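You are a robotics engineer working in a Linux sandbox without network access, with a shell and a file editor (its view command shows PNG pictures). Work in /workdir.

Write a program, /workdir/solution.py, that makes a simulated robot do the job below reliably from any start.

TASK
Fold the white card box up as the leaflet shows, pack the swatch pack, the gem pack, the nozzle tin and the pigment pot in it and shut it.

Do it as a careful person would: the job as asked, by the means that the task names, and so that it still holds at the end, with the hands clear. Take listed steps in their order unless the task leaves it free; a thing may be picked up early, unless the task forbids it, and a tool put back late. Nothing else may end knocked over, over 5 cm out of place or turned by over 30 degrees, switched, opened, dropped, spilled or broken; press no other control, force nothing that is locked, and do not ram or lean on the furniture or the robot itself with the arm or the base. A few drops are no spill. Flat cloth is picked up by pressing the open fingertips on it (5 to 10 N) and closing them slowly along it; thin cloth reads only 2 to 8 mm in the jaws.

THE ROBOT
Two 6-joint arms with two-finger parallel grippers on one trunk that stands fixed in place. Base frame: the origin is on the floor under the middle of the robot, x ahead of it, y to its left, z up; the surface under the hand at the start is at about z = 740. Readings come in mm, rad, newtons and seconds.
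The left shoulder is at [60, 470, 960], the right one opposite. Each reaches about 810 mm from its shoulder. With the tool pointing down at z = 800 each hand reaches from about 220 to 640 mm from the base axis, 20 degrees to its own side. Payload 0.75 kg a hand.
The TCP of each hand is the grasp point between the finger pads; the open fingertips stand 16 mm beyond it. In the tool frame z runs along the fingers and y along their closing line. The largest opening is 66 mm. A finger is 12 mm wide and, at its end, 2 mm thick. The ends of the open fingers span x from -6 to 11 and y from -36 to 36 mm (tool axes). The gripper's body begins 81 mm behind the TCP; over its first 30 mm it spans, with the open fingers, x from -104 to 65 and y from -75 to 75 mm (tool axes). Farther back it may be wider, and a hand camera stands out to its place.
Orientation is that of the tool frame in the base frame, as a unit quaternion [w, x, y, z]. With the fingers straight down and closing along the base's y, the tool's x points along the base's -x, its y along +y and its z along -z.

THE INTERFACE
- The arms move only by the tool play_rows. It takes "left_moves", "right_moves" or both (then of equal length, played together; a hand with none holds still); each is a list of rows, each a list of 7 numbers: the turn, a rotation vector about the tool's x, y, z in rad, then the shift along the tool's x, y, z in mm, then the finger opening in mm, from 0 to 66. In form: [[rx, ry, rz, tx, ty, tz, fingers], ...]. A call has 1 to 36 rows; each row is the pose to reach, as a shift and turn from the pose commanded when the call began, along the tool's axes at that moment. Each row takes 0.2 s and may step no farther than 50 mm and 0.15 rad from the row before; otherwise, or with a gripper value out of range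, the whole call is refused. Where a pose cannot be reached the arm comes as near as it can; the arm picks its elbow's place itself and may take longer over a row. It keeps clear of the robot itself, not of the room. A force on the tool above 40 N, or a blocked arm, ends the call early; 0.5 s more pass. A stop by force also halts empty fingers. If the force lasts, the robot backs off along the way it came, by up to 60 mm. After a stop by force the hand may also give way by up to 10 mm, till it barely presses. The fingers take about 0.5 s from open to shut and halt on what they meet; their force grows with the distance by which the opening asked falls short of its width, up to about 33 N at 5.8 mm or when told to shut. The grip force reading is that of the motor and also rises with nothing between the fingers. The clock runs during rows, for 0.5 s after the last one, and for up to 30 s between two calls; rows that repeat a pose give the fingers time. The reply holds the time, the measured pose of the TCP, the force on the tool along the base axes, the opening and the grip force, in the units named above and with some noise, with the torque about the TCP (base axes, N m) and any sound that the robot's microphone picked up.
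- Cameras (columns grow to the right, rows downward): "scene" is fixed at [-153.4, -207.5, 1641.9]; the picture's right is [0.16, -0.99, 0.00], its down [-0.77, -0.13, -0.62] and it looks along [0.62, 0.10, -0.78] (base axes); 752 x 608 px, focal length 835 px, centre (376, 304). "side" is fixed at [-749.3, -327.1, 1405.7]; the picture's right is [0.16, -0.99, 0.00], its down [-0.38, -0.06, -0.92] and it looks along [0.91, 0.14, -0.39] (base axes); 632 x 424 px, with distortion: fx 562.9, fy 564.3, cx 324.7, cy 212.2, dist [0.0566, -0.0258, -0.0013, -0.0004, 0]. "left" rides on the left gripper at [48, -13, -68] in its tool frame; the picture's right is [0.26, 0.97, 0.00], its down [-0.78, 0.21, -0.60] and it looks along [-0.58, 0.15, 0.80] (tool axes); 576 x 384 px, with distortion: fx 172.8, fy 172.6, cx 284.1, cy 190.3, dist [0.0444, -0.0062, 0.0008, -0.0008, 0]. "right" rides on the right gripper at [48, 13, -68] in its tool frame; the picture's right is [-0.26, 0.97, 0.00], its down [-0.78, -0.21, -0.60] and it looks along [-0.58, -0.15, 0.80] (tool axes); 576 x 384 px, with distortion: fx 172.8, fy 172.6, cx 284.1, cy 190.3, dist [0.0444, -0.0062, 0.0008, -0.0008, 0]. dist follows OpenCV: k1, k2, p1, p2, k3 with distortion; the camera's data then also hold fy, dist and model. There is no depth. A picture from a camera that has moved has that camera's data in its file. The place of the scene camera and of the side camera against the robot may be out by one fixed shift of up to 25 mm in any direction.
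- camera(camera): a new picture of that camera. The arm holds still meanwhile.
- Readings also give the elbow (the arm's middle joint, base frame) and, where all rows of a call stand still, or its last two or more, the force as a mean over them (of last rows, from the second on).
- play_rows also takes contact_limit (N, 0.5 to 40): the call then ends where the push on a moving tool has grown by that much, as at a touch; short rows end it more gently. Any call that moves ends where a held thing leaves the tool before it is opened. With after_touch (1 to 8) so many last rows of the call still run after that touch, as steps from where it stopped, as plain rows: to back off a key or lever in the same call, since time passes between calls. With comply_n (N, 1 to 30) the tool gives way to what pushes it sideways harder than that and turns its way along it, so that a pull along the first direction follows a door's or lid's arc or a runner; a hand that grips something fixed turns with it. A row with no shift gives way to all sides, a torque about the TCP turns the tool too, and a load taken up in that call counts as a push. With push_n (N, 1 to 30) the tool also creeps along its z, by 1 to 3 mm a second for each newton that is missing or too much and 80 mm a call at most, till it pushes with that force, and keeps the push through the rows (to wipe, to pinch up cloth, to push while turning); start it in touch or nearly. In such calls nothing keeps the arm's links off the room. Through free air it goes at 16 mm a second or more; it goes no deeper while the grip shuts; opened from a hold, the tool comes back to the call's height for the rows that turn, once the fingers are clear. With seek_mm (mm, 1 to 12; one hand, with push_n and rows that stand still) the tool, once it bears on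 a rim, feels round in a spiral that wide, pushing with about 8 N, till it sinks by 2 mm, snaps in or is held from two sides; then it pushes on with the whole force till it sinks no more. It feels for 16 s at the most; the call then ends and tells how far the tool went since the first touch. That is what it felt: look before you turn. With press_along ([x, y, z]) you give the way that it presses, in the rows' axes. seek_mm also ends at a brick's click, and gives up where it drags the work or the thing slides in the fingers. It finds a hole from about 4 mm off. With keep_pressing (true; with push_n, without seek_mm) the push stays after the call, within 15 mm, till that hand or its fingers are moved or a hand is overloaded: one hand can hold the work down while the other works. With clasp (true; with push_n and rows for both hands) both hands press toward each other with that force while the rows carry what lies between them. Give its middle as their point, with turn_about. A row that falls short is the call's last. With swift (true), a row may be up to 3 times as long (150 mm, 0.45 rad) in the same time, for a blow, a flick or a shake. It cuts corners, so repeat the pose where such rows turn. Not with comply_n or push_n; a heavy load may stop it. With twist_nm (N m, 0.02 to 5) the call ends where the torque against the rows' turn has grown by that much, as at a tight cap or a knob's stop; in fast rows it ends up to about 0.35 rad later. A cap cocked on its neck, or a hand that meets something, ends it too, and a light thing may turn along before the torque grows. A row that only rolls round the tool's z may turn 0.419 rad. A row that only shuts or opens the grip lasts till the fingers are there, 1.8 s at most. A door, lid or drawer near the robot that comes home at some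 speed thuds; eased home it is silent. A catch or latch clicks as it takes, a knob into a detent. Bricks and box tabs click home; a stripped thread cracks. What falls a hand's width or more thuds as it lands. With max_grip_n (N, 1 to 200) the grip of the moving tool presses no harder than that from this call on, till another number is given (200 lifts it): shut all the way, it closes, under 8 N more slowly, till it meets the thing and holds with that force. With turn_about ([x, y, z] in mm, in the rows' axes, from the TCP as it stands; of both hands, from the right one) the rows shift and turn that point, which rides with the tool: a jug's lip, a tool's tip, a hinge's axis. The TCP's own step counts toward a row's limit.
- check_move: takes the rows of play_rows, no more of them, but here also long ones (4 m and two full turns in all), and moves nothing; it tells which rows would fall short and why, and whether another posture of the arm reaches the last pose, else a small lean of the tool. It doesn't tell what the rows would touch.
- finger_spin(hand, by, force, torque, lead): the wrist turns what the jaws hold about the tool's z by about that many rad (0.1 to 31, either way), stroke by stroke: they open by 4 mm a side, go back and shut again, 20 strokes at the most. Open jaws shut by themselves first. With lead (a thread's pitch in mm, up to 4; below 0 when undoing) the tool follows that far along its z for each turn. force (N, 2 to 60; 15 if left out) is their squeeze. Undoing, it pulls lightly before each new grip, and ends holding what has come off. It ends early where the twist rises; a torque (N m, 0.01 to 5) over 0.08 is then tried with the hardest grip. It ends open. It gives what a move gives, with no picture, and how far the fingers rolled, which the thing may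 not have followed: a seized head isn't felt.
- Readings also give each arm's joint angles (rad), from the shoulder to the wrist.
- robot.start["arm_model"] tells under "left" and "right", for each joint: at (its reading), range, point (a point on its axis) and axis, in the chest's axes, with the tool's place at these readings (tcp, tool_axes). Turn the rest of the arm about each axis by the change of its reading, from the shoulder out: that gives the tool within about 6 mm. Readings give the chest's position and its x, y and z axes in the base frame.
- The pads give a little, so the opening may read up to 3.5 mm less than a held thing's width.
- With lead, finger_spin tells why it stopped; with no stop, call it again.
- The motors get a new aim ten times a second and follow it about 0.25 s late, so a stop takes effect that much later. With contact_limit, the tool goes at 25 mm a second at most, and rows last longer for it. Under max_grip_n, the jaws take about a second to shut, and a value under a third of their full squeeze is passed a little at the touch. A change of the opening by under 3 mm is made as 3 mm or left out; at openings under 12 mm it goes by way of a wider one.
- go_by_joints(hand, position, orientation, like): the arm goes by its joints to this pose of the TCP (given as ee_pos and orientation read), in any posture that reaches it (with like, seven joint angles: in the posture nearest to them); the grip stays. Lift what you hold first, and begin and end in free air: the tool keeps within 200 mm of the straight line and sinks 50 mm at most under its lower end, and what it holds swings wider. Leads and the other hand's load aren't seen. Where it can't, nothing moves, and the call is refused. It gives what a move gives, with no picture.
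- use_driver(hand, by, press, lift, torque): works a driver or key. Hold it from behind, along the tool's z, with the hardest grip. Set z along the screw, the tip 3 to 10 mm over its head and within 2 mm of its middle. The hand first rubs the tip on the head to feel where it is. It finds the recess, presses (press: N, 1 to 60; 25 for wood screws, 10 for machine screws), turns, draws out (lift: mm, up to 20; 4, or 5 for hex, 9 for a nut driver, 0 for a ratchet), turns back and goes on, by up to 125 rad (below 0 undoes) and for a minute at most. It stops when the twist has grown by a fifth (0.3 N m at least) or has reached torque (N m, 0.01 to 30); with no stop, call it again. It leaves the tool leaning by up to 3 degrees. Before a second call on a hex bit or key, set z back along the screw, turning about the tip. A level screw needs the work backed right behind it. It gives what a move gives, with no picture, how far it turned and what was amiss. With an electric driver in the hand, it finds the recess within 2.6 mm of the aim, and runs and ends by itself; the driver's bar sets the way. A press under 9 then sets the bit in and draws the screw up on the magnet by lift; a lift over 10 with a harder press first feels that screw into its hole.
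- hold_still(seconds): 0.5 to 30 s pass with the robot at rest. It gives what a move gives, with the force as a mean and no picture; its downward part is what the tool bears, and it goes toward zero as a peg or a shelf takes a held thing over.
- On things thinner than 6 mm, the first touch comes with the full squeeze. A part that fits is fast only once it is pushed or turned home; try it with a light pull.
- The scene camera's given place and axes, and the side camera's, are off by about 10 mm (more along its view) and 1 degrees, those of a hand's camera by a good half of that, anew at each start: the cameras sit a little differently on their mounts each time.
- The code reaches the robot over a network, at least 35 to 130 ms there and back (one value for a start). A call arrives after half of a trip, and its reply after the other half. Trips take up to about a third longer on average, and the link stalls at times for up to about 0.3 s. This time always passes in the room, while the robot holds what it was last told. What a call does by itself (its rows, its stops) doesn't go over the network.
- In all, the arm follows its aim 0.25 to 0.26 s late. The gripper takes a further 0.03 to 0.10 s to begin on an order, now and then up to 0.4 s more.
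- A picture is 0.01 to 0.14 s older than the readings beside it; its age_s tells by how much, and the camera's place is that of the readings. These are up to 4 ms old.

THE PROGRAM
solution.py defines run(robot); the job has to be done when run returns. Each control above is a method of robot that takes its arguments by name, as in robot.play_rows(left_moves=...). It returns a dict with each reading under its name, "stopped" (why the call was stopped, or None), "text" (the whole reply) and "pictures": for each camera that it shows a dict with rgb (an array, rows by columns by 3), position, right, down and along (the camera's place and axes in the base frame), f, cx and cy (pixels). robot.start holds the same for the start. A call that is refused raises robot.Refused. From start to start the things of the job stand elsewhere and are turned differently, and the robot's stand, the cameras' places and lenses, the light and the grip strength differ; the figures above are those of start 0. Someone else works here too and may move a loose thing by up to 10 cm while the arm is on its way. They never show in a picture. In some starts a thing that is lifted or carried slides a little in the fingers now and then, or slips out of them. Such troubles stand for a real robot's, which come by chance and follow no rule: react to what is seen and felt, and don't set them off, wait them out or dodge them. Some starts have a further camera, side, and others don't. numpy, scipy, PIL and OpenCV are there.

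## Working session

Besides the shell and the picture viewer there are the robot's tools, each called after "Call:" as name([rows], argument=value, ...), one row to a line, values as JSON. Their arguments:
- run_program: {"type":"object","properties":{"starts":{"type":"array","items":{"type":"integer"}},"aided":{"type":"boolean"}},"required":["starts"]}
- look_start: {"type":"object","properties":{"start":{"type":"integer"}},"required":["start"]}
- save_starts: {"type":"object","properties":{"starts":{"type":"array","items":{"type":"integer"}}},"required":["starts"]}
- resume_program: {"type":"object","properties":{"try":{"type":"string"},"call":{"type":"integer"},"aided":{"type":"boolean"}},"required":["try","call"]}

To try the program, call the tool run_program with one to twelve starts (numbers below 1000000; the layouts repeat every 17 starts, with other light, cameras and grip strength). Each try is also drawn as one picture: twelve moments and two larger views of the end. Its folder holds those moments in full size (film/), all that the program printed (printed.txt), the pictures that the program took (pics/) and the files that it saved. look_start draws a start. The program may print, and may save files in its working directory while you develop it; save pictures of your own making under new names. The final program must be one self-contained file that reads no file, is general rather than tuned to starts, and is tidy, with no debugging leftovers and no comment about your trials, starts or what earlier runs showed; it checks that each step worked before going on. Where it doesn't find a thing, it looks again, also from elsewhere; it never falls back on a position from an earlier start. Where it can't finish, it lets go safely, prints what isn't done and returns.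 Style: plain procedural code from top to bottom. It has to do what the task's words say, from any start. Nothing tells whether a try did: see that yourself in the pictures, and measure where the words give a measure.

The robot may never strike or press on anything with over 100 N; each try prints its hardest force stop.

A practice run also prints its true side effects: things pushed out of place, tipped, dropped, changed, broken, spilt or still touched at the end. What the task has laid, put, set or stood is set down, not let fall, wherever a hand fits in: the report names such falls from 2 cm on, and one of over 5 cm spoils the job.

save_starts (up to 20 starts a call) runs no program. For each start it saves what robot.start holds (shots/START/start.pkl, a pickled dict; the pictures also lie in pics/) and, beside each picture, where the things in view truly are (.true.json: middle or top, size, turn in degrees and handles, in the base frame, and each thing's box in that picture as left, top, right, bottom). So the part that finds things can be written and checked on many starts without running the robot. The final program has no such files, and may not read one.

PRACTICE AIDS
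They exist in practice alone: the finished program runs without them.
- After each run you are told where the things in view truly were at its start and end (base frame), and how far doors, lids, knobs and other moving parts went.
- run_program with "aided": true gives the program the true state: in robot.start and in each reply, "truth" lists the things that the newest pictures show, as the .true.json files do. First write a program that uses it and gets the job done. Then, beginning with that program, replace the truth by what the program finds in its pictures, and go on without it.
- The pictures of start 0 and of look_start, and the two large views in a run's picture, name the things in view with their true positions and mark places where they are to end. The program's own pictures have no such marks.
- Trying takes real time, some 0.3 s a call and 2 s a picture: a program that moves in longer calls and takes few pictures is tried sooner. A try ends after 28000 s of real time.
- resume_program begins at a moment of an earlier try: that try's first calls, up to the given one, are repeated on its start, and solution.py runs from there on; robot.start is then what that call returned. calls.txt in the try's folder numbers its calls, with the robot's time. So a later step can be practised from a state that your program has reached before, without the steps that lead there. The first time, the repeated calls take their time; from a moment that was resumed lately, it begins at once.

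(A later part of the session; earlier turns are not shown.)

Call:
run_program(starts=[12,35,36,37,38,40,41,42,43], aided=true)

```text
start 12: the program ran to its end; ended at 1697 s after 843 calls; force stops 0; side effects: none; picture: runs/075_start12/film.png
truly, at the start (base frame, mm): white card box middle [286.0, -304.0, 741.0], turned 118.0 degrees; swatch pack middle [359.0, -69.0, 750.0], turned -8.0 degrees; white card box inside top [285.0, -305.0, 743.0], turned 118.0 degrees; gem pack middle [521.0, -199.0, 750.0], turned -26.0 degrees; nozzle tin middle [476.0, 36.0, 750.0], turned 62.0 degrees; pigment pot middle [424.0, 100.0, 751.0], turned -35.0 degrees; box leaflet middle [501.0, -502.0, 873.0], turned -149.0 degrees; white card box left front ear middle [429.0, -357.0, 741.0], turned to -0.0 degrees (shut 90.0, open 0.0); white card box left side middle [338.0, -404.0, 741.0], turned to -0.0 degrees (shut 90.0, open 0.0); white card box front wall middle [378.0, -256.0, 741.0], turned to -0.0 degrees (shut 90.0, open 0.0); white card box wall top middle [404.0, -242.0, 741.0], turned to -0.0 degrees (shut 90.0, open 0.0); white card box inner wall middle [430.0, -229.0, 741.0], turned to -0.0 degrees (shut 90.0, open 0.0); white card box left back ear middle [247.0, -451.0, 741.0], turned to 0.0 degrees (shut 90.0, open 0.0); white card box back wall middle [195.0, -352.0, 741.0], turned to -0.0 degrees (shut 90.0, open 0.0); white card box right front ear middle [325.0, -156.0, 741.0], turned to -0.0 degrees (shut 90.0, open 0.0); white card box right side middle [234.0, -204.0, 741.0], turned to -0.0 degrees (shut 90.0, open 0.0)
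truly, at the end (base frame, mm): white card box middle [401.0, 2.0, 741.0], turned 177.0 degrees; swatch pack middle [366.0, -26.0, 753.0], turned -93.0 degrees; white card box inside top [400.0, 1.0, 743.0], turned 177.0 degrees; gem pack middle [430.0, -32.0, 753.0], turned 87.0 degrees; nozzle tin middle [432.0, 31.0, 753.0], turned -27.0 degrees; pigment pot middle [370.0, 38.0, 754.0], turned -142.0 degrees; box leaflet middle [501.0, -502.0, 873.0], turned -149.0 degrees; white card box wall top middle [405.0, 76.0, 795.0], turned to 84.8 degrees (shut 90.0, open 0.0); white card box right front ear middle [348.0, 79.0, 768.0], turned to 89.6 degrees (shut 90.0, open 0.0); white card box front wall middle [405.0, 79.0, 768.0], turned to 89.5 degrees (shut 90.0, open 0.0); white card box right back ear middle [339.0, -67.0, 768.0], turned to 89.5 degrees (shut 90.0, open 0.0); white card box back wall middle [396.0, -75.0, 768.0], turned to 87.7 degrees (shut 90.0, open 0.0); white card box inner wall middle [405.0, 72.0, 769.0], turned to 94.4 degrees (shut 90.0, open 0.0); white card box lid flap middle [404.0, 68.0, 770.0], turned to 86.4 degrees (shut 90.0, open 0.0)
truly, parts that move: white card box left front ear turns from 90 (shut) to 0 (open) degrees: -0 at the start, -13 to 157.9 on the way, 89.6 at the end; white card box left side turns from 90 (shut) to 0 (open) degrees: -0 at the start, -0 to 140.9 on the way, 89.5 at the end; white card box front wall turns from 90 (shut) to 0 (open) degrees: -0 at the start, -0.1 to 95.3 on the way, 89.5 at the end; white card box wall top turns from 90 (shut) to 0 (open) degrees: -0 at the start, -0 to 84.9 on the way, 84.8 at the end; white card box inner wall turns from 90 (shut) to 0 (open) degrees: -0 at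 the start, -0 to 124.3 on the way, 94.4 at the end; white card box left back ear turns from 90 (shut) to 0 (open) degrees: 0 at the start, -13 to 161.2 on the way, 89.5 at the end; white card box back wall turns from 90 (shut) to 0 (open) degrees: -0 at the start, -0.4 to 90.5 on the way, 87.7 at the end; white card box right front ear turns from 90 (shut) to 0 (open) degrees: -0 at the start, -14.6 to 153.3 on the way, 89.6 at the end
w=88/88 lid=86/93 W+=102/90 flap=80/86
== 8 call 842 t 1695

start 35: the program ran to its end; ended at 1700 s after 858 calls; force stops 1, the hardest at 41 N; side effects: none; picture: runs/075_start35/film.png
truly, at the start (base frame, mm): white card box middle [295.0, -124.0, 741.0], turned 122.0 degrees; swatch pack middle [549.0, 33.0, 750.0], turned -81.0 degrees; white card box inside top [294.0, -125.0, 743.0], turned 122.0 degrees; gem pack middle [694.0, 204.0, 750.0], turned -44.0 degrees; nozzle tin middle [624.0, 91.0, 750.0], turned 75.0 degrees; pigment pot middle [484.0, 101.0, 751.0], turned -91.0 degrees; white card box front wall middle [383.0, -69.0, 741.0], turned to -0.0 degrees (shut 90.0, open 0.0); white card box left side middle [356.0, -220.0, 741.0], turned to -0.0 degrees (shut 90.0, open 0.0); white card box wall top middle [408.0, -53.0, 741.0], turned to -0.0 degrees (shut 90.0, open 0.0); white card box left front ear middle [442.0, -165.0, 741.0], turned to -0.0 degrees (shut 90.0, open 0.0); white card box back wall middle [208.0, -179.0, 741.0], turned to -0.0 degrees (shut 90.0, open 0.0); white card box inner wall middle [433.0, -38.0, 741.0], turned to -0.0 degrees (shut 90.0, open 0.0); white card box right side middle [235.0, -28.0, 741.0], turned to -0.0 degrees (shut 90.0, open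 0.0); white card box right front ear middle [322.0, 26.0, 741.0], turned to -0.0 degrees (shut 90.0, open 0.0); white card box left back ear middle [269.0, -274.0, 741.0], turned to 0.0 degrees (shut 90.0, open 0.0); white card box right back ear middle [148.0, -83.0, 741.0], turned to 0.0 degrees (shut 90.0, open 0.0)
truly, at the end (base frame, mm): white card box middle [411.0, 28.0, 741.0], turned 169.0 degrees; swatch pack middle [372.0, 7.0, 753.0], turned 80.0 degrees; white card box inside top [410.0, 26.0, 743.0], turned 169.0 degrees; gem pack middle [434.0, -9.0, 753.0], turned -100.0 degrees; nozzle tin middle [445.0, 52.0, 753.0], turned 1.0 degrees; pigment pot middle [383.0, 68.0, 754.0], turned -86.0 degrees; box leaflet middle [564.0, -345.0, 873.0], turned -142.0 degrees; white card box wall top middle [424.0, 100.0, 795.0], turned to 89.0 degrees (shut 90.0, open 0.0); white card box front wall middle [425.0, 103.0, 768.0], turned to 89.5 degrees (shut 90.0, open 0.0); white card box inner wall middle [424.0, 96.0, 768.0], turned to 90.2 degrees (shut 90.0, open 0.0); white card box lid flap middle [423.0, 92.0, 770.0], turned to 86.5 degrees (shut 90.0, open 0.0)
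truly, parts that move: white card box front wall turns from 90 (shut) to 0 (open) degrees: -0 at the start, -0.1 to 94 on the way, 89.5 at the end; white card box left side turns from 90 (shut) to 0 (open) degrees: -0 at the start, -0 to 141.7 on the way, 89.4 at the end; white card box wall top turns from 90 (shut) to 0 (open) degrees: -0 at the start, -0.2 to 90.3 on the way, 89 at the end; white card box left front ear turns from 90 (shut) to 0 (open) degrees: -0 at the start, -11.9 to 160.5 on the way, 89.6 at the end; white card box back wall turns from 90 (shut) to 0 (open) degrees: -0 at the start, -0.3 to 90.5 on the way, 87.8 at the end; white card box inner wall turns from 90 (shut) to 0 (open) degrees: -0 at the start, -0 to 127.4 on the way, 90.2 at the end; white card box right side turns from 90 (shut) to 0 (open) degrees: -0 at the start, -0 to 142.9 on the way, 89.4 at the end; white card box right front ear turns from 90 (shut) to 0 (open) degrees: -0 at the start, -18.1 to 154.1 on the way, 89.6 at the end
 -2,-3,1 lid=88/93 W+=81/89 flap=77/86
== 8 call 857 t 1697

start 36: the program ran to its end; ended at 1388 s after 689 calls; force stops 1, the hardest at 42 N; side effects: none; picture: runs/075_start36/film.png
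truly, at the start (base frame, mm): white card box middle [333.0, -16.0, 741.0], turned -174.0 degrees; swatch pack middle [479.0, 303.0, 750.0], turned 127.0 degrees; white card box inside top [334.0, -17.0, 743.0], turned -174.0 degrees; gem pack middle [392.0, 244.0, 750.0], turned 106.0 degrees; nozzle tin middle [434.0, 425.0, 750.0], turned 4.0 degrees; pigment pot middle [266.0, 395.0, 751.0], turned -124.0 degrees; white card box front wall middle [324.0, 87.0, 741.0], turned to -0.0 degrees (shut 90.0, open 0.0); white card box wall top middle [321.0, 117.0, 741.0], turned to -0.0 degrees (shut 90.0, open 0.0); white card box right front ear middle [211.0, 76.0, 741.0], turned to -0.0 degrees (shut 90.0, open 0.0); white card box inner wall middle [318.0, 146.0, 741.0], turned to -0.0 degrees (shut 90.0, open 0.0); white card box right side middle [221.0, -26.0, 741.0], turned to -0.0 degrees (shut 90.0, open 0.0); white card box left front ear middle [436.0, 97.0, 741.0], turned to -0.0 degrees (shut 90.0, open 0.0); white card box left side middle [446.0, -5.0, 741.0], turned to -0.0 degrees (shut 90.0, open 0.0); white card box back wall middle [343.0, -118.0, 741.0], turned to -0.0 degrees (shut 90.0, open 0.0); white card box right back ear middle [231.0, -128.0, 741.0], turned to 0.0 degrees (shut 90.0, open 0.0); white card box left back ear middle [456.0, -107.0, 741.0], turned to 0.0 degrees (shut 90.0, open 0.0)
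truly, at the end (base frame, mm): white card box middle [401.0, -2.0, 741.0], turned -165.0 degrees; swatch pack middle [376.0, -37.0, 753.0], turned 105.0 degrees; white card box inside top [401.0, -4.0, 743.0], turned -165.0 degrees; gem pack middle [439.0, -25.0, 753.0], turned 106.0 degrees; nozzle tin middle [423.0, 36.0, 753.0], turned 113.0 degrees; pigment pot middle [360.0, 23.0, 754.0], turned -19.0 degrees; white card box wall top middle [382.0, 69.0, 795.0], turned to 86.9 degrees (shut 90.0, open 0.0); white card box right back ear middle [365.0, -88.0, 768.0], turned to 89.5 degrees (shut 90.0, open 0.0); white card box front wall middle [381.0, 72.0, 768.0], turned to 89.5 degrees (shut 90.0, open 0.0); white card box left front ear middle [437.0, 84.0, 768.0], turned to 89.6 degrees (shut 90.0, open 0.0); white card box inner wall middle [383.0, 65.0, 769.0], turned to 92.3 degrees (shut 90.0, open 0.0); white card box lid flap middle [384.0, 61.0, 771.0], turned to 88.1 degrees (shut 90.0, open 0.0); white card box right front ear middle [326.0, 54.0, 768.0], turned to 89.6 degrees (shut 90.0, open 0.0)
truly, parts that move: white card box front wall turns from 90 (shut) to 0 (open) degrees: -0 at the start, -0.1 to 96.1 on the way, 89.5 at the end; white card box wall top turns from 90 (shut) to 0 (open) degrees: -0 at the start, -0 to 86.9 on the way, 86.9 at the end; white card box right front ear turns from 90 (shut) to 0 (open) degrees: -0 at the start, -13.1 to 155 on the way, 89.6 at the end; white card box inner wall turns from 90 (shut) to 0 (open) degrees: -0 at the start, -0 to 123.9 on the way, 92.3 at the end; white card box right side turns from 90 (shut) to 0 (open) degrees: -0 at the start, -0 to 140.9 on the way, 89.3 at the end; white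 card box left front ear turns from 90 (shut) to 0 (open) degrees: -0 at the start, -7.9 to 158.2 on the way, 89.6 at the end; white card box left side turns from 90 (shut) to 0 (open) degrees: -0 at the start, -0 to 138.5 on the way, 89.2 at the end; white card box back wall turns from 90 (shut) to 0 (open) degrees: -0 at the start, -0.1 to 90.5 on the way, 88.8 at the end
B+=78/90 lid=88/92 W+=85/89 flap=74/88
== 8 call 688 t 1385

start 37: the program ran to its end; ended at 1756 s after 879 calls; force stops 1, the hardest at 40 N; side effects: none; picture: runs/075_start37/film.png
truly, at the start (base frame, mm): white card box middle [378.0, -55.0, 741.0], turned 147.0 degrees; swatch pack middle [516.0, 157.0, 750.0], turned 5.0 degrees; white card box inside top [377.0, -57.0, 743.0], turned 147.0 degrees; gem pack middle [369.0, 270.0, 750.0], turned 121.0 degrees; nozzle tin middle [338.0, 360.0, 750.0], turned 124.0 degrees; pigment pot middle [506.0, 283.0, 751.0], turned -110.0 degrees; white card box right side middle [282.0, 5.0, 741.0], turned to -0.0 degrees (shut 90.0, open 0.0); white card box back wall middle [322.0, -143.0, 741.0], turned to -0.0 degrees (shut 90.0, open 0.0); white card box front wall middle [433.0, 32.0, 741.0], turned to -0.0 degrees (shut 90.0, open 0.0); white card box right back ear middle [227.0, -81.0, 741.0], turned to 0.0 degrees (shut 90.0, open 0.0); white card box right front ear middle [338.0, 92.0, 741.0], turned to -0.0 degrees (shut 90.0, open 0.0); white card box wall top middle [449.0, 57.0, 741.0], turned to -0.0 degrees (shut 90.0, open 0.0); white card box left side middle [473.0, -116.0, 741.0], turned to -0.0 degrees (shut 90.0, open 0.0); white card box inner wall middle [465.0, 82.0, 741.0], turned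 to -0.0 degrees (shut 90.0, open 0.0); white card box left back ear middle [418.0, -203.0, 741.0], turned to 0.0 degrees (shut 90.0, open 0.0); white card box left front ear middle [528.0, -30.0, 741.0], turned to -0.0 degrees (shut 90.0, open 0.0)
truly, at the end (base frame, mm): white card box middle [430.0, 20.0, 741.0], turned 174.0 degrees; swatch pack middle [396.0, -5.0, 753.0], turned -96.0 degrees; white card box inside top [430.0, 19.0, 743.0], turned 174.0 degrees; gem pack middle [460.0, -16.0, 753.0], turned -96.0 degrees; nozzle tin middle [464.0, 45.0, 753.0], turned -147.0 degrees; pigment pot middle [402.0, 59.0, 754.0], turned -111.0 degrees; white card box wall top middle [438.0, 93.0, 795.0], turned to 88.5 degrees (shut 90.0, open 0.0); white card box right front ear middle [381.0, 100.0, 768.0], turned to 89.6 degrees (shut 90.0, open 0.0); white card box front wall middle [438.0, 97.0, 768.0], turned to 89.5 degrees (shut 90.0, open 0.0); white card box inner wall middle [438.0, 90.0, 769.0], turned to 90.7 degrees (shut 90.0, open 0.0); white card box lid flap middle [437.0, 85.0, 769.0], turned to 86.2 degrees (shut 90.0, open 0.0)
truly, parts that move: white card box right side turns from 90 (shut) to 0 (open) degrees: -0 at the start, -0 to 137.7 on the way, 89.5 at the end; white card box back wall turns from 90 (shut) to 0 (open) degrees: -0 at the start, -1.2 to 90.5 on the way, 87.6 at the end; white card box front wall turns from 90 (shut) to 0 (open) degrees: -0 at the start, -0.1 to 96.1 on the way, 89.5 at the end; white card box right back ear turns from 90 (shut) to 0 (open) degrees: 0 at the start, -6.2 to 157.9 on the way, 89.5 at the end; white card box right front ear turns from 90 (shut) to 0 (open) degrees: -0 at the start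, -6.2 to 153.4 on the way, 89.6 at the end; white card box wall top turns from 90 (shut) to 0 (open) degrees: -0 at the start, -0.1 to 89.8 on the way, 88.5 at the end; white card box left side turns from 90 (shut) to 0 (open) degrees: -0 at the start, -0 to 140.6 on the way, 89.5 at the end; white card box inner wall turns from 90 (shut) to 0 (open) degrees: -0 at the start, -0 to 123.1 on the way, 90.7 at the end
1,-1,-0 lid=86/94 W+=108/90 flap=78/86
== 8 call 878 t 1753

start 38: the program ran to its end; ended at 1443 s after 726 calls; force stops 0; side effects: none; picture: runs/075_start38/film.png
truly, at the start (base frame, mm): white card box middle [304.0, -179.0, 741.0], turned 167.0 degrees; swatch pack middle [544.0, -46.0, 750.0], turned -107.0 degrees; white card box inside top [304.0, -181.0, 743.0], turned 167.0 degrees; gem pack middle [692.0, 160.0, 750.0], turned -146.0 degrees; nozzle tin middle [382.0, 65.0, 750.0], turned -130.0 degrees; pigment pot middle [536.0, 91.0, 751.0], turned 39.0 degrees; white card box left side middle [414.0, -205.0, 741.0], turned to -0.0 degrees (shut 90.0, open 0.0); white card box left back ear middle [391.0, -304.0, 741.0], turned to 0.0 degrees (shut 90.0, open 0.0); white card box back wall middle [281.0, -280.0, 741.0], turned to -0.0 degrees (shut 90.0, open 0.0); white card box left front ear middle [437.0, -105.0, 741.0], turned to -0.0 degrees (shut 90.0, open 0.0); white card box left lid wing middle [358.0, -401.0, 741.0], turned to 0.0 degrees (shut 90.0, open 0.0); white card box front wall middle [327.0, -79.0, 741.0], turned to -0.0 degrees (shut 90.0, open 0.0); white card box lid middle [259.0, -375.0, 741.0], turned to 0.0 degrees (shut 90.0, open 0.0); white card box wall top middle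 [334.0, -49.0, 741.0], turned to -0.0 degrees (shut 90.0, open 0.0); box leaflet middle [579.0, -480.0, 873.0], turned -134.0 degrees; white card box right side middle [194.0, -154.0, 741.0], turned to 0.0 degrees (shut 90.0, open 0.0)
truly, at the end (base frame, mm): white card box middle [425.0, -17.0, 742.0], turned -177.0 degrees; swatch pack middle [312.0, -680.0, 750.0], turned -40.0 degrees; white card box inside top [425.0, -19.0, 743.0], turned -177.0 degrees; gem pack middle [692.0, 160.0, 750.0], turned -146.0 degrees; nozzle tin middle [571.0, 236.0, 750.0], turned 18.0 degrees; pigment pot middle [645.0, 306.0, 751.0], turned 111.0 degrees; white card box right back ear middle [371.0, -96.0, 768.0], turned to 85.1 degrees (shut 90.0, open 0.0); white card box left back ear middle [486.0, -86.0, 768.0], turned to 92.2 degrees (shut 90.0, open 0.0); white card box back wall middle [430.0, -121.0, 742.0], turned to -0.0 degrees (shut 90.0, open 0.0); white card box right side middle [338.0, -22.0, 768.0], turned to 89.4 degrees (shut 90.0, open 0.0); white card box lid middle [435.0, -218.0, 741.0], turned to 0.0 degrees (shut 90.0, open 0.0); white card box right lid wing middle [333.0, -227.0, 742.0], turned to 0.0 degrees (shut 90.0, open 0.0); white card box wall top middle [421.0, 56.0, 795.0], turned to 89.2 degrees (shut 90.0, open 0.0); white card box left side middle [512.0, -13.0, 768.0], turned to 89.4 degrees (shut 90.0, open 0.0); white card box left lid wing middle [538.0, -216.0, 742.0], turned to 0.0 degrees (shut 90.0, open 0.0); white card box inner wall middle [421.0, 52.0, 768.0], turned to 90.1 degrees (shut 90.0, open 0.0)
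truly, parts that move: white card box left side turns from 90 (shut) to 0 (open) degrees: -0 at the start, -0 to 142.4 on the way, 89.4 at the end; white card box left back ear turns from 90 (shut) to 0 (open) degrees: 0 at the start, -13 to 163.1 on the way, 92.2 at the end; white card box back wall turns from 90 (shut) to 0 (open) degrees: -0 at the start, -1.8 to 0.1 on the way, -0 at the end; white card box left front ear turns from 90 (shut) to 0 (open) degrees: -0 at the start, -12.8 to 162.8 on the way, 89.6 at the end; white card box left lid wing turns from 90 (shut) to 0 (open) degrees: 0 at the start, 0 to 0 on the way, 0 at the end; white card box front wall turns from 90 (shut) to 0 (open) degrees: -0 at the start, -0.1 to 90.7 on the way, 89.5 at the end; white card box lid turns from 90 (shut) to 0 (open) degrees: 0 at the start, -0.1 to 0 on the way, 0 at the end; white card box wall top turns from 90 (shut) to 0 (open) degrees: -0 at the start, -0 to 90.9 on the way, 89.2 at the end
nt:1943 < steps:2059 < harness:2078
== fail call 726 t 1443

start 40: the program ran to its end; ended at 1734 s after 893 calls; force stops 0; side effects: none; picture: runs/075_start40/film.png
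truly, at the start (base frame, mm): white card box middle [344.0, -154.0, 741.0], turned -157.0 degrees; swatch pack middle [240.0, 208.0, 750.0], turned 7.0 degrees; white card box inside top [344.0, -156.0, 743.0], turned -157.0 degrees; gem pack middle [465.0, 202.0, 750.0], turned 71.0 degrees; nozzle tin middle [315.0, 293.0, 750.0], turned 91.0 degrees; pigment pot middle [350.0, 156.0, 751.0], turned 134.0 degrees; white card box front wall middle [304.0, -59.0, 741.0], turned to -0.0 degrees (shut 90.0, open 0.0); white card box wall top middle [292.0, -31.0, 741.0], turned to -0.0 degrees (shut 90.0, open 0.0); white card box inner wall middle [281.0, -4.0, 741.0], turned to -0.0 degrees (shut 90.0, open 0.0); white card box right front ear middle [200.0, -103.0, 741.0], turned to -0.0 degrees (shut 90.0, open 0.0); white card box left front ear middle [409.0, -16.0, 741.0], turned to -0.0 degrees (shut 90.0, open 0.0); white card box right side middle [239.0, -197.0, 741.0], turned to -0.0 degrees (shut 90.0, open 0.0); white card box left side middle [448.0, -111.0, 741.0], turned to -0.0 degrees (shut 90.0, open 0.0); white card box back wall middle [383.0, -249.0, 741.0], turned to -0.0 degrees (shut 90.0, open 0.0); white card box right back ear middle [279.0, -292.0, 741.0], turned to 0.0 degrees (shut 90.0, open 0.0); white card box left back ear middle [487.0, -205.0, 741.0], turned to 0.0 degrees (shut 90.0, open 0.0)
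truly, at the end (base frame, mm): white card box middle [378.0, 9.0, 741.0], turned -177.0 degrees; white card box inside top [378.0, 7.0, 743.0], turned -177.0 degrees; gem pack middle [412.0, -23.0, 753.0], turned 93.0 degrees; nozzle tin middle [408.0, 40.0, 753.0], turned -165.0 degrees; pigment pot middle [344.0, 44.0, 754.0], turned -73.0 degrees; white card box wall top middle [374.0, 82.0, 795.0], turned to 85.0 degrees (shut 90.0, open 0.0); white card box front wall middle [374.0, 85.0, 768.0], turned to 89.5 degrees (shut 90.0, open 0.0); white card box inner wall middle [374.0, 78.0, 769.0], turned to 94.2 degrees (shut 90.0, open 0.0); white card box lid flap middle [375.0, 74.0, 769.0], turned to 86.3 degrees (shut 90.0, open 0.0); white card box left front ear middle [431.0, 85.0, 768.0], turned to 89.6 degrees (shut 90.0, open 0.0); white card box right back ear middle [325.0, -68.0, 768.0], turned to 89.5 degrees (shut 90.0, open 0.0); white card box back wall middle [383.0, -69.0, 768.0], turned to 87.7 degrees (shut 90.0, open 0.0)
truly, parts that move: white card box front wall turns from 90 (shut) to 0 (open) degrees: -0 at the start, -0.1 to 94.3 on the way, 89.5 at the end; white card box wall top turns from 90 (shut) to 0 (open) degrees: -0 at the start, -0.2 to 89.1 on the way, 85 at the end; white card box inner wall turns from 90 (shut) to 0 (open) degrees: -0 at the start, -0 to 125.3 on the way, 94.2 at the end; white card box right front ear turns from 90 (shut) to 0 (open) degrees: -0 at the start, -20.5 to 141.4 on the way, 89.6 at the end; white card box left front ear turns from 90 (shut) to 0 (open) degrees: -0 at the start, -14.7 to 160.1 on the way, 89.6 at the end; white card box right side turns from 90 (shut) to 0 (open) degrees: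 -0 at the start, -0 to 144.1 on the way, 89.5 at the end; white card box left side turns from 90 (shut) to 0 (open) degrees: -0 at the start, -0 to 143.3 on the way, 89.5 at the end; white card box back wall turns from 90 (shut) to 0 (open) degrees: -0 at the start, -0.6 to 90.5 on the way, 87.7 at the end
B+=80/90 lid=87/94 W+=80/90 flap=74/86
== 8 call 892 t 1731

start 41: the program ran to its end; ended at 1522 s after 770 calls; force stops 0; side effects: none; picture: runs/075_start41/film.png
truly, at the start (base frame, mm): white card box middle [454.0, -114.0, 741.0], turned -157.0 degrees; swatch pack middle [506.0, 229.0, 750.0], turned 52.0 degrees; white card box inside top [455.0, -116.0, 743.0], turned -157.0 degrees; gem pack middle [685.0, 221.0, 750.0], turned 151.0 degrees; nozzle tin middle [270.0, 106.0, 750.0], turned -109.0 degrees; pigment pot middle [320.0, 378.0, 751.0], turned -10.0 degrees; white card box right front ear middle [310.0, -65.0, 741.0], turned to -0.0 degrees (shut 90.0, open 0.0); white card box front wall middle [414.0, -19.0, 741.0], turned to -0.0 degrees (shut 90.0, open 0.0); white card box wall top middle [402.0, 8.0, 741.0], turned to -0.0 degrees (shut 90.0, open 0.0); white card box inner wall middle [390.0, 35.0, 741.0], turned to -0.0 degrees (shut 90.0, open 0.0); white card box right side middle [350.0, -159.0, 741.0], turned to -0.0 degrees (shut 90.0, open 0.0); white card box left front ear middle [518.0, 24.0, 741.0], turned to -0.0 degrees (shut 90.0, open 0.0); white card box left side middle [558.0, -70.0, 741.0], turned to -0.0 degrees (shut 90.0, open 0.0); white card box right back ear middle [391.0, -253.0, 741.0], turned to 0.0 degrees (shut 90.0, open 0.0); white card box back wall middle [495.0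, -209.0, 741.0], turned to -0.0 degrees (shut 90.0, open 0.0); white card box left back ear middle [599.0, -164.0, 741.0], turned to 0.0 degrees (shut 90.0, open 0.0)
truly, at the end (base frame, mm): white card box middle [391.0, -9.0, 741.0], turned 174.0 degrees; swatch pack middle [356.0, -34.0, 753.0], turned 84.0 degrees; white card box inside top [391.0, -11.0, 743.0], turned 174.0 degrees; gem pack middle [421.0, -42.0, 753.0], turned 87.0 degrees; nozzle tin middle [427.0, 19.0, 753.0], turned 141.0 degrees; pigment pot middle [363.0, 30.0, 754.0], turned 75.0 degrees; white card box back wall middle [383.0, -85.0, 768.0], turned to 90.0 degrees (shut 90.0, open 0.0); white card box wall top middle [399.0, 64.0, 795.0], turned to 81.7 degrees (shut 90.0, open 0.0); white card box right back ear middle [327.0, -76.0, 768.0], turned to 89.6 degrees (shut 90.0, open 0.0); white card box right front ear middle [341.0, 70.0, 768.0], turned to 89.6 degrees (shut 90.0, open 0.0); white card box left back ear middle [441.0, -88.0, 768.0], turned to 90.0 degrees (shut 90.0, open 0.0); white card box front wall middle [399.0, 68.0, 768.0], turned to 89.5 degrees (shut 90.0, open 0.0)
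truly, parts that move: white card box right front ear turns from 90 (shut) to 0 (open) degrees: -0 at the start, -8.1 to 159.2 on the way, 89.6 at the end; white card box front wall turns from 90 (shut) to 0 (open) degrees: -0 at the start, -0.1 to 96.2 on the way, 89.5 at the end; white card box wall top turns from 90 (shut) to 0 (open) degrees: -0 at the start, -0 to 81.9 on the way, 81.7 at the end; white card box inner wall turns from 90 (shut) to 0 (open) degrees: -0 at the start, -0 to 124.3 on the way, 97.4 at the end; white card box right side turns from 90 (shut) to 0 (open) degrees: -0 at the start, -0 to 138.5 on the way, 89.3 at the end; white card box left front ear turns from 90 (shut) to 0 (open) degrees: -0 at the start, -12.7 to 165.2 on the way, 89.6 at the end; white card box left side turns from 90 (shut) to 0 (open) degrees: -0 at the start, -0 to 140.7 on the way, 89.3 at the end; white card box right back ear turns from 90 (shut) to 0 (open) degrees: 0 at the start, -8 to 156.3 on the way, 89.6 at the end
0 B-=78/90 top=86/82 in=93/97 W+=81/88
== 8 call 769 t 1520

start 42: the program ran to its end; ended at 1568 s after 807 calls; force stops 0; side effects: none; picture: runs/075_start42/film.png
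truly, at the start (base frame, mm): white card box middle [451.0, -26.0, 741.0], turned -178.0 degrees; swatch pack middle [340.0, 253.0, 750.0], turned -175.0 degrees; white card box inside top [451.0, -28.0, 743.0], turned -178.0 degrees; gem pack middle [545.0, 210.0, 750.0], turned -103.0 degrees; nozzle tin middle [527.0, 305.0, 750.0], turned 120.0 degrees; pigment pot middle [620.0, 288.0, 751.0], turned -149.0 degrees; white card box inner wall middle [445.0, 137.0, 741.0], turned to -0.0 degrees (shut 90.0, open 0.0); white card box wall top middle [446.0, 107.0, 741.0], turned to -0.0 degrees (shut 90.0, open 0.0); white card box right front ear middle [334.0, 72.0, 741.0], turned to -0.0 degrees (shut 90.0, open 0.0); white card box front wall middle [447.0, 77.0, 741.0], turned to -0.0 degrees (shut 90.0, open 0.0); white card box right side middle [338.0, -31.0, 741.0], turned to -0.0 degrees (shut 90.0, open 0.0); white card box right back ear middle [343.0, -133.0, 741.0], turned to 0.0 degrees (shut 90.0, open 0.0); white card box left front ear middle [560.0, 81.0, 741.0], turned to -0.0 degrees (shut 90.0, open 0.0); white card box back wall middle [456.0, -129.0, 741.0], turned to -0.0 degrees (shut 90.0, open 0.0); white card box right lid wing middle [358.0, -234.0, 741.0], turned to 0.0 degrees (shut 90.0, open 0.0); white card box lid middle [460.0, -227.0, 741.0], turned to 0.0 degrees (shut 90.0, open 0.0)
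truly, at the end (base frame, mm): white card box middle [400.0, 5.0, 741.0], turned 178.0 degrees; swatch pack middle [367.0, -21.0, 753.0], turned -92.0 degrees; white card box inside top [400.0, 3.0, 743.0], turned 178.0 degrees; gem pack middle [431.0, -31.0, 753.0], turned -92.0 degrees; nozzle tin middle [432.0, 34.0, 753.0], turned -177.0 degrees; pigment pot middle [367.0, 42.0, 754.0], turned -57.0 degrees; white card box wall top middle [403.0, 78.0, 795.0], turned to 74.5 degrees (shut 90.0, open 0.0); white card box right front ear middle [345.0, 80.0, 768.0], turned to 89.6 degrees (shut 90.0, open 0.0); white card box front wall middle [403.0, 81.0, 768.0], turned to 89.7 degrees (shut 90.0, open 0.0); white card box inner wall middle [402.0, 74.0, 770.0], turned to 104.5 degrees (shut 90.0, open 0.0); white card box lid flap middle [402.0, 70.0, 770.0], turned to 86.6 degrees (shut 90.0, open 0.0); white card box right back ear middle [341.0, -67.0, 768.0], turned to 89.5 degrees (shut 90.0, open 0.0)
truly, parts that move: white card box inner wall turns from 90 (shut) to 0 (open) degrees: -0 at the start, -0 to 124.3 on the way, 104.5 at the end; white card box wall top turns from 90 (shut) to 0 (open) degrees: -0 at the start, -0.1 to 80.8 on the way, 74.5 at the end; white card box right front ear turns from 90 (shut) to 0 (open) degrees: -0 at the start, -10.7 to 152.4 on the way, 89.6 at the end; white card box front wall turns from 90 (shut) to 0 (open) degrees: -0 at the start, -0.1 to 94.5 on the way, 89.7 at the end; white card box right side turns from 90 (shut) to 0 (open) degrees: -0 at the start, -0 to 139.8 on the way, 89.4 at the end; white card box right back ear turns from 90 (shut) to 0 (open) degrees: 0 at the start, -10.7 to 156.6 on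 the way, 89.5 at the end; white card box left front ear turns from 90 (shut) to 0 (open) degrees: -0 at the start, -13.6 to 161.1 on the way, 89.6 at the end; white card box back wall turns from 90 (shut) to 0 (open) degrees: -0 at the start, -0.2 to 90.5 on the way, 88.4 at the end
+=80/90 top=86/74 in=93/104 flap=74/87
== 8 call 806 t 1565

start 43: the program ran to its end; ended at 1647 s after 850 calls; force stops 0; side effects: none; picture: runs/075_start43/film.png
truly, at the start (base frame, mm): white card box middle [320.0, -31.0, 741.0], turned -149.0 degrees; swatch pack middle [471.0, 224.0, 750.0], turned -151.0 degrees; white card box inside top [321.0, -32.0, 743.0], turned -149.0 degrees; gem pack middle [252.0, 303.0, 750.0], turned 40.0 degrees; nozzle tin middle [441.0, 326.0, 750.0], turned 110.0 degrees; pigment pot middle [501.0, 134.0, 751.0], turned -10.0 degrees; white card box left side middle [416.0, 28.0, 741.0], turned to -0.0 degrees (shut 90.0, open 0.0); white card box front wall middle [266.0, 58.0, 741.0], turned to -0.0 degrees (shut 90.0, open 0.0); white card box left front ear middle [363.0, 116.0, 741.0], turned to -0.0 degrees (shut 90.0, open 0.0); white card box back wall middle [374.0, -119.0, 741.0], turned to -0.0 degrees (shut 90.0, open 0.0); white card box wall top middle [250.0, 83.0, 741.0], turned to -0.0 degrees (shut 90.0, open 0.0); white card box left back ear middle [470.0, -59.0, 741.0], turned to 0.0 degrees (shut 90.0, open 0.0); white card box inner wall middle [235.0, 108.0, 741.0], turned to -0.0 degrees (shut 90.0, open 0.0); white card box right side middle [223.0, -90.0, 741.0], turned to -0.0 degrees (shut 90.0, open 0.0); white card box right front ear middle [170.0, -2.0, 741.0], turned to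 -0.0 degrees (shut 90.0, open 0.0); white card box right back ear middle [277.0, -177.0, 741.0], turned to 0.0 degrees (shut 90.0, open 0.0)
truly, at the end (base frame, mm): white card box middle [402.0, 13.0, 741.0], turned 178.0 degrees; swatch pack middle [367.0, -13.0, 753.0], turned -92.0 degrees; white card box inside top [402.0, 11.0, 743.0], turned 178.0 degrees; gem pack middle [433.0, -23.0, 753.0], turned 88.0 degrees; nozzle tin middle [434.0, 42.0, 753.0], turned 131.0 degrees; pigment pot middle [372.0, 47.0, 754.0], turned -54.0 degrees; white card box wall top middle [405.0, 86.0, 795.0], turned to 88.0 degrees (shut 90.0, open 0.0); white card box front wall middle [405.0, 90.0, 768.0], turned to 89.5 degrees (shut 90.0, open 0.0); white card box inner wall middle [405.0, 82.0, 769.0], turned to 91.2 degrees (shut 90.0, open 0.0); white card box lid flap middle [405.0, 79.0, 770.0], turned to 88.2 degrees (shut 90.0, open 0.0)
truly, parts that move: white card box left side turns from 90 (shut) to 0 (open) degrees: -0 at the start, -0 to 142 on the way, 89.4 at the end; white card box front wall turns from 90 (shut) to 0 (open) degrees: -0 at the start, -0.1 to 95.5 on the way, 89.5 at the end; white card box left front ear turns from 90 (shut) to 0 (open) degrees: -0 at the start, -15.6 to 161.8 on the way, 89.6 at the end; white card box back wall turns from 90 (shut) to 0 (open) degrees: -0 at the start, -0.1 to 90.5 on the way, 89.2 at the end; white card box wall top turns from 90 (shut) to 0 (open) degrees: -0 at the start, -0.2 to 88.5 on the way, 88 at the end; white card box left back ear turns from 90 (shut) to 0 (open) degrees: 0 at the start, -15.5 to 161.5 on the way, 90.1 at the end; white card box inner wall turns from 90 (shut) to 0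 (open) degrees: -0 at the start, -0 to 122.6 on the way, 91.2 at the end; white card box right side turns from 90 (shut) to 0 (open) degrees: -0 at the start, -0 to 141.3 on the way, 89.4 at the end
-3,-0,0 lid=87/92 W+=107/88 flap=77/88
== 8 call 849 t 1644
```

```bash
cd /workdir && wc -l src/*.py && ls runs | tail -20
```

```text
    97 src/box.py
   185 src/ctl.py
   101 src/dev.py
     1 src/expA.py
     1 src/expB.py
   151 src/find.py
   396 src/fold.py
    95 src/job.py
   155 src/kin.py
   112 src/look.py
   248 src/plan.py
   130 src/see.py
   315 src/task.py
   101 src/vis.py
  2088 total
069_start4
070_start4
071_start1
071_start12
071_start20
071_start26
071_start39
071_start8
072_start20
073_start20
074_start20
075_start12
075_start35
075_start36
075_start37
075_start38
075_start40
075_start41
075_start42
075_start43
```

```bash
cd /workdir && cat src/job.py
```

```text
# ---------------------------------------------------------------- the job

def find_everything():
    for h in SIDE:
        anchor(h, PARK)
    for aside in (0.0, 0.12, -0.12):
        try:
            survey(aside)
            break
        except Trouble as trouble:
            print('Looking again:', trouble)
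    else:
        raise Trouble('the cameras do not show the flat box')
    for name in ITEMS:
        if name not in S.items:
            seek_item(name)


def centre_blank():
    """Slide the blank between the arms and finish the calibration there."""
    def calibrate_here():
        S.views = [v for v in S.views if v.place == 0]
        S.places = [S.places[0], place_of(S.B)]
        sight_in(4)
        S.pics = []
    places = standing_places()
    if not places:
        raise Trouble('there is no room to fold the box')
    slide(places[0], 12)
    persist(lambda: not S.pics, calibrate_here, None, 'the arms cannot be calibrated', 3)


def fold_sides():
    for name in SIDES:
        stand_up(name, 80, 155)


def fold_ears():
    for name in EARS:
        persist(lambda: S.ang[name] > 72, lambda: fold_ear(name), {name: (-30, 130), PANELS[name].parent: (50, 100)}, 'the %s does not stay in' % name)


def fold_front():
    shapes = [dict(zip(FRONT, a)) for a in ((0, 0, 12), (28, 3, 40), (48, 3, 22), (48, 4, 48), (52, 35, 62), (88, 55, 118))]
    persist(lambda: S.ang['front wall'] > 22, raise_front, {}, 'the front wall does not stay up', 5, shapes[:4])
    for _ in range(4):
        for name in SIDES:
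            persist(lambda: S.ang[name] > 77, lambda: lay_over(name, 93), {name: (50, 100)}, 'the %s does not stay up' % name)
        if attempt(lock_front):
            return look()
        look(None, shapes[1:])
    raise Stuck('the front wall does not lock')


def fold_lid():
    for name in WINGS:
        stand_up(name, 85, 162)
    stand_up('lid flap', 56, 105)
    persist(lambda: S.ang['back wall'] + S.ang['lid'] > 14, raise_lid, {'back wall': (0, 60)}, 'the lid does not stay up')


def pack_items():
    for name in ITEMS:
        persist(lambda: name in S.packed, lambda: pack(name), None, 'the %s is not in the box' % name, 6)


def shut_box():
    sprung = [{'back wall': a, 'lid': b, 'lid flap': S.ang['lid flap']} for a, b in ((25, 2), (45, 20), (55, 45), (72, 55), (86, 70))]
    for _ in range(6):
        tucked = S.ang['back wall'] + S.ang['lid'] > 164
        flush = attempt(press_lid if tucked else shut_lid) and tucked
        look(None, sprung + [SHUT], (25, 40))
        if flush and S.ang['back wall'] + S.ang['lid'] > 170:
            return
    raise Stuck('the lid does not stay shut')


STEPS = [('find the box and the items', find_everything), ('bring the box within reach', centre_blank), ('fold up the sides', fold_sides),
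         ('fold in the ears', fold_ears), ('fold and lock the front wall', fold_front), ('fold the wings, the flap and the lid', fold_lid),
         ('pack the four items', pack_items), ('shut the box', shut_box)]


def run(robot):
    begin(robot)
    for k, (_, step) in enumerate(STEPS):
        try:
            step()
        except (Stuck, Trouble, robot.Refused) as trouble:
            let_go()
            print('Stopped: %s. Not done: %s.' % (trouble, '; '.join(what for what, _ in STEPS[k:])))
            return
    for h in SIDE:
        park(h)
    print('The box is folded, packed and shut.')
```

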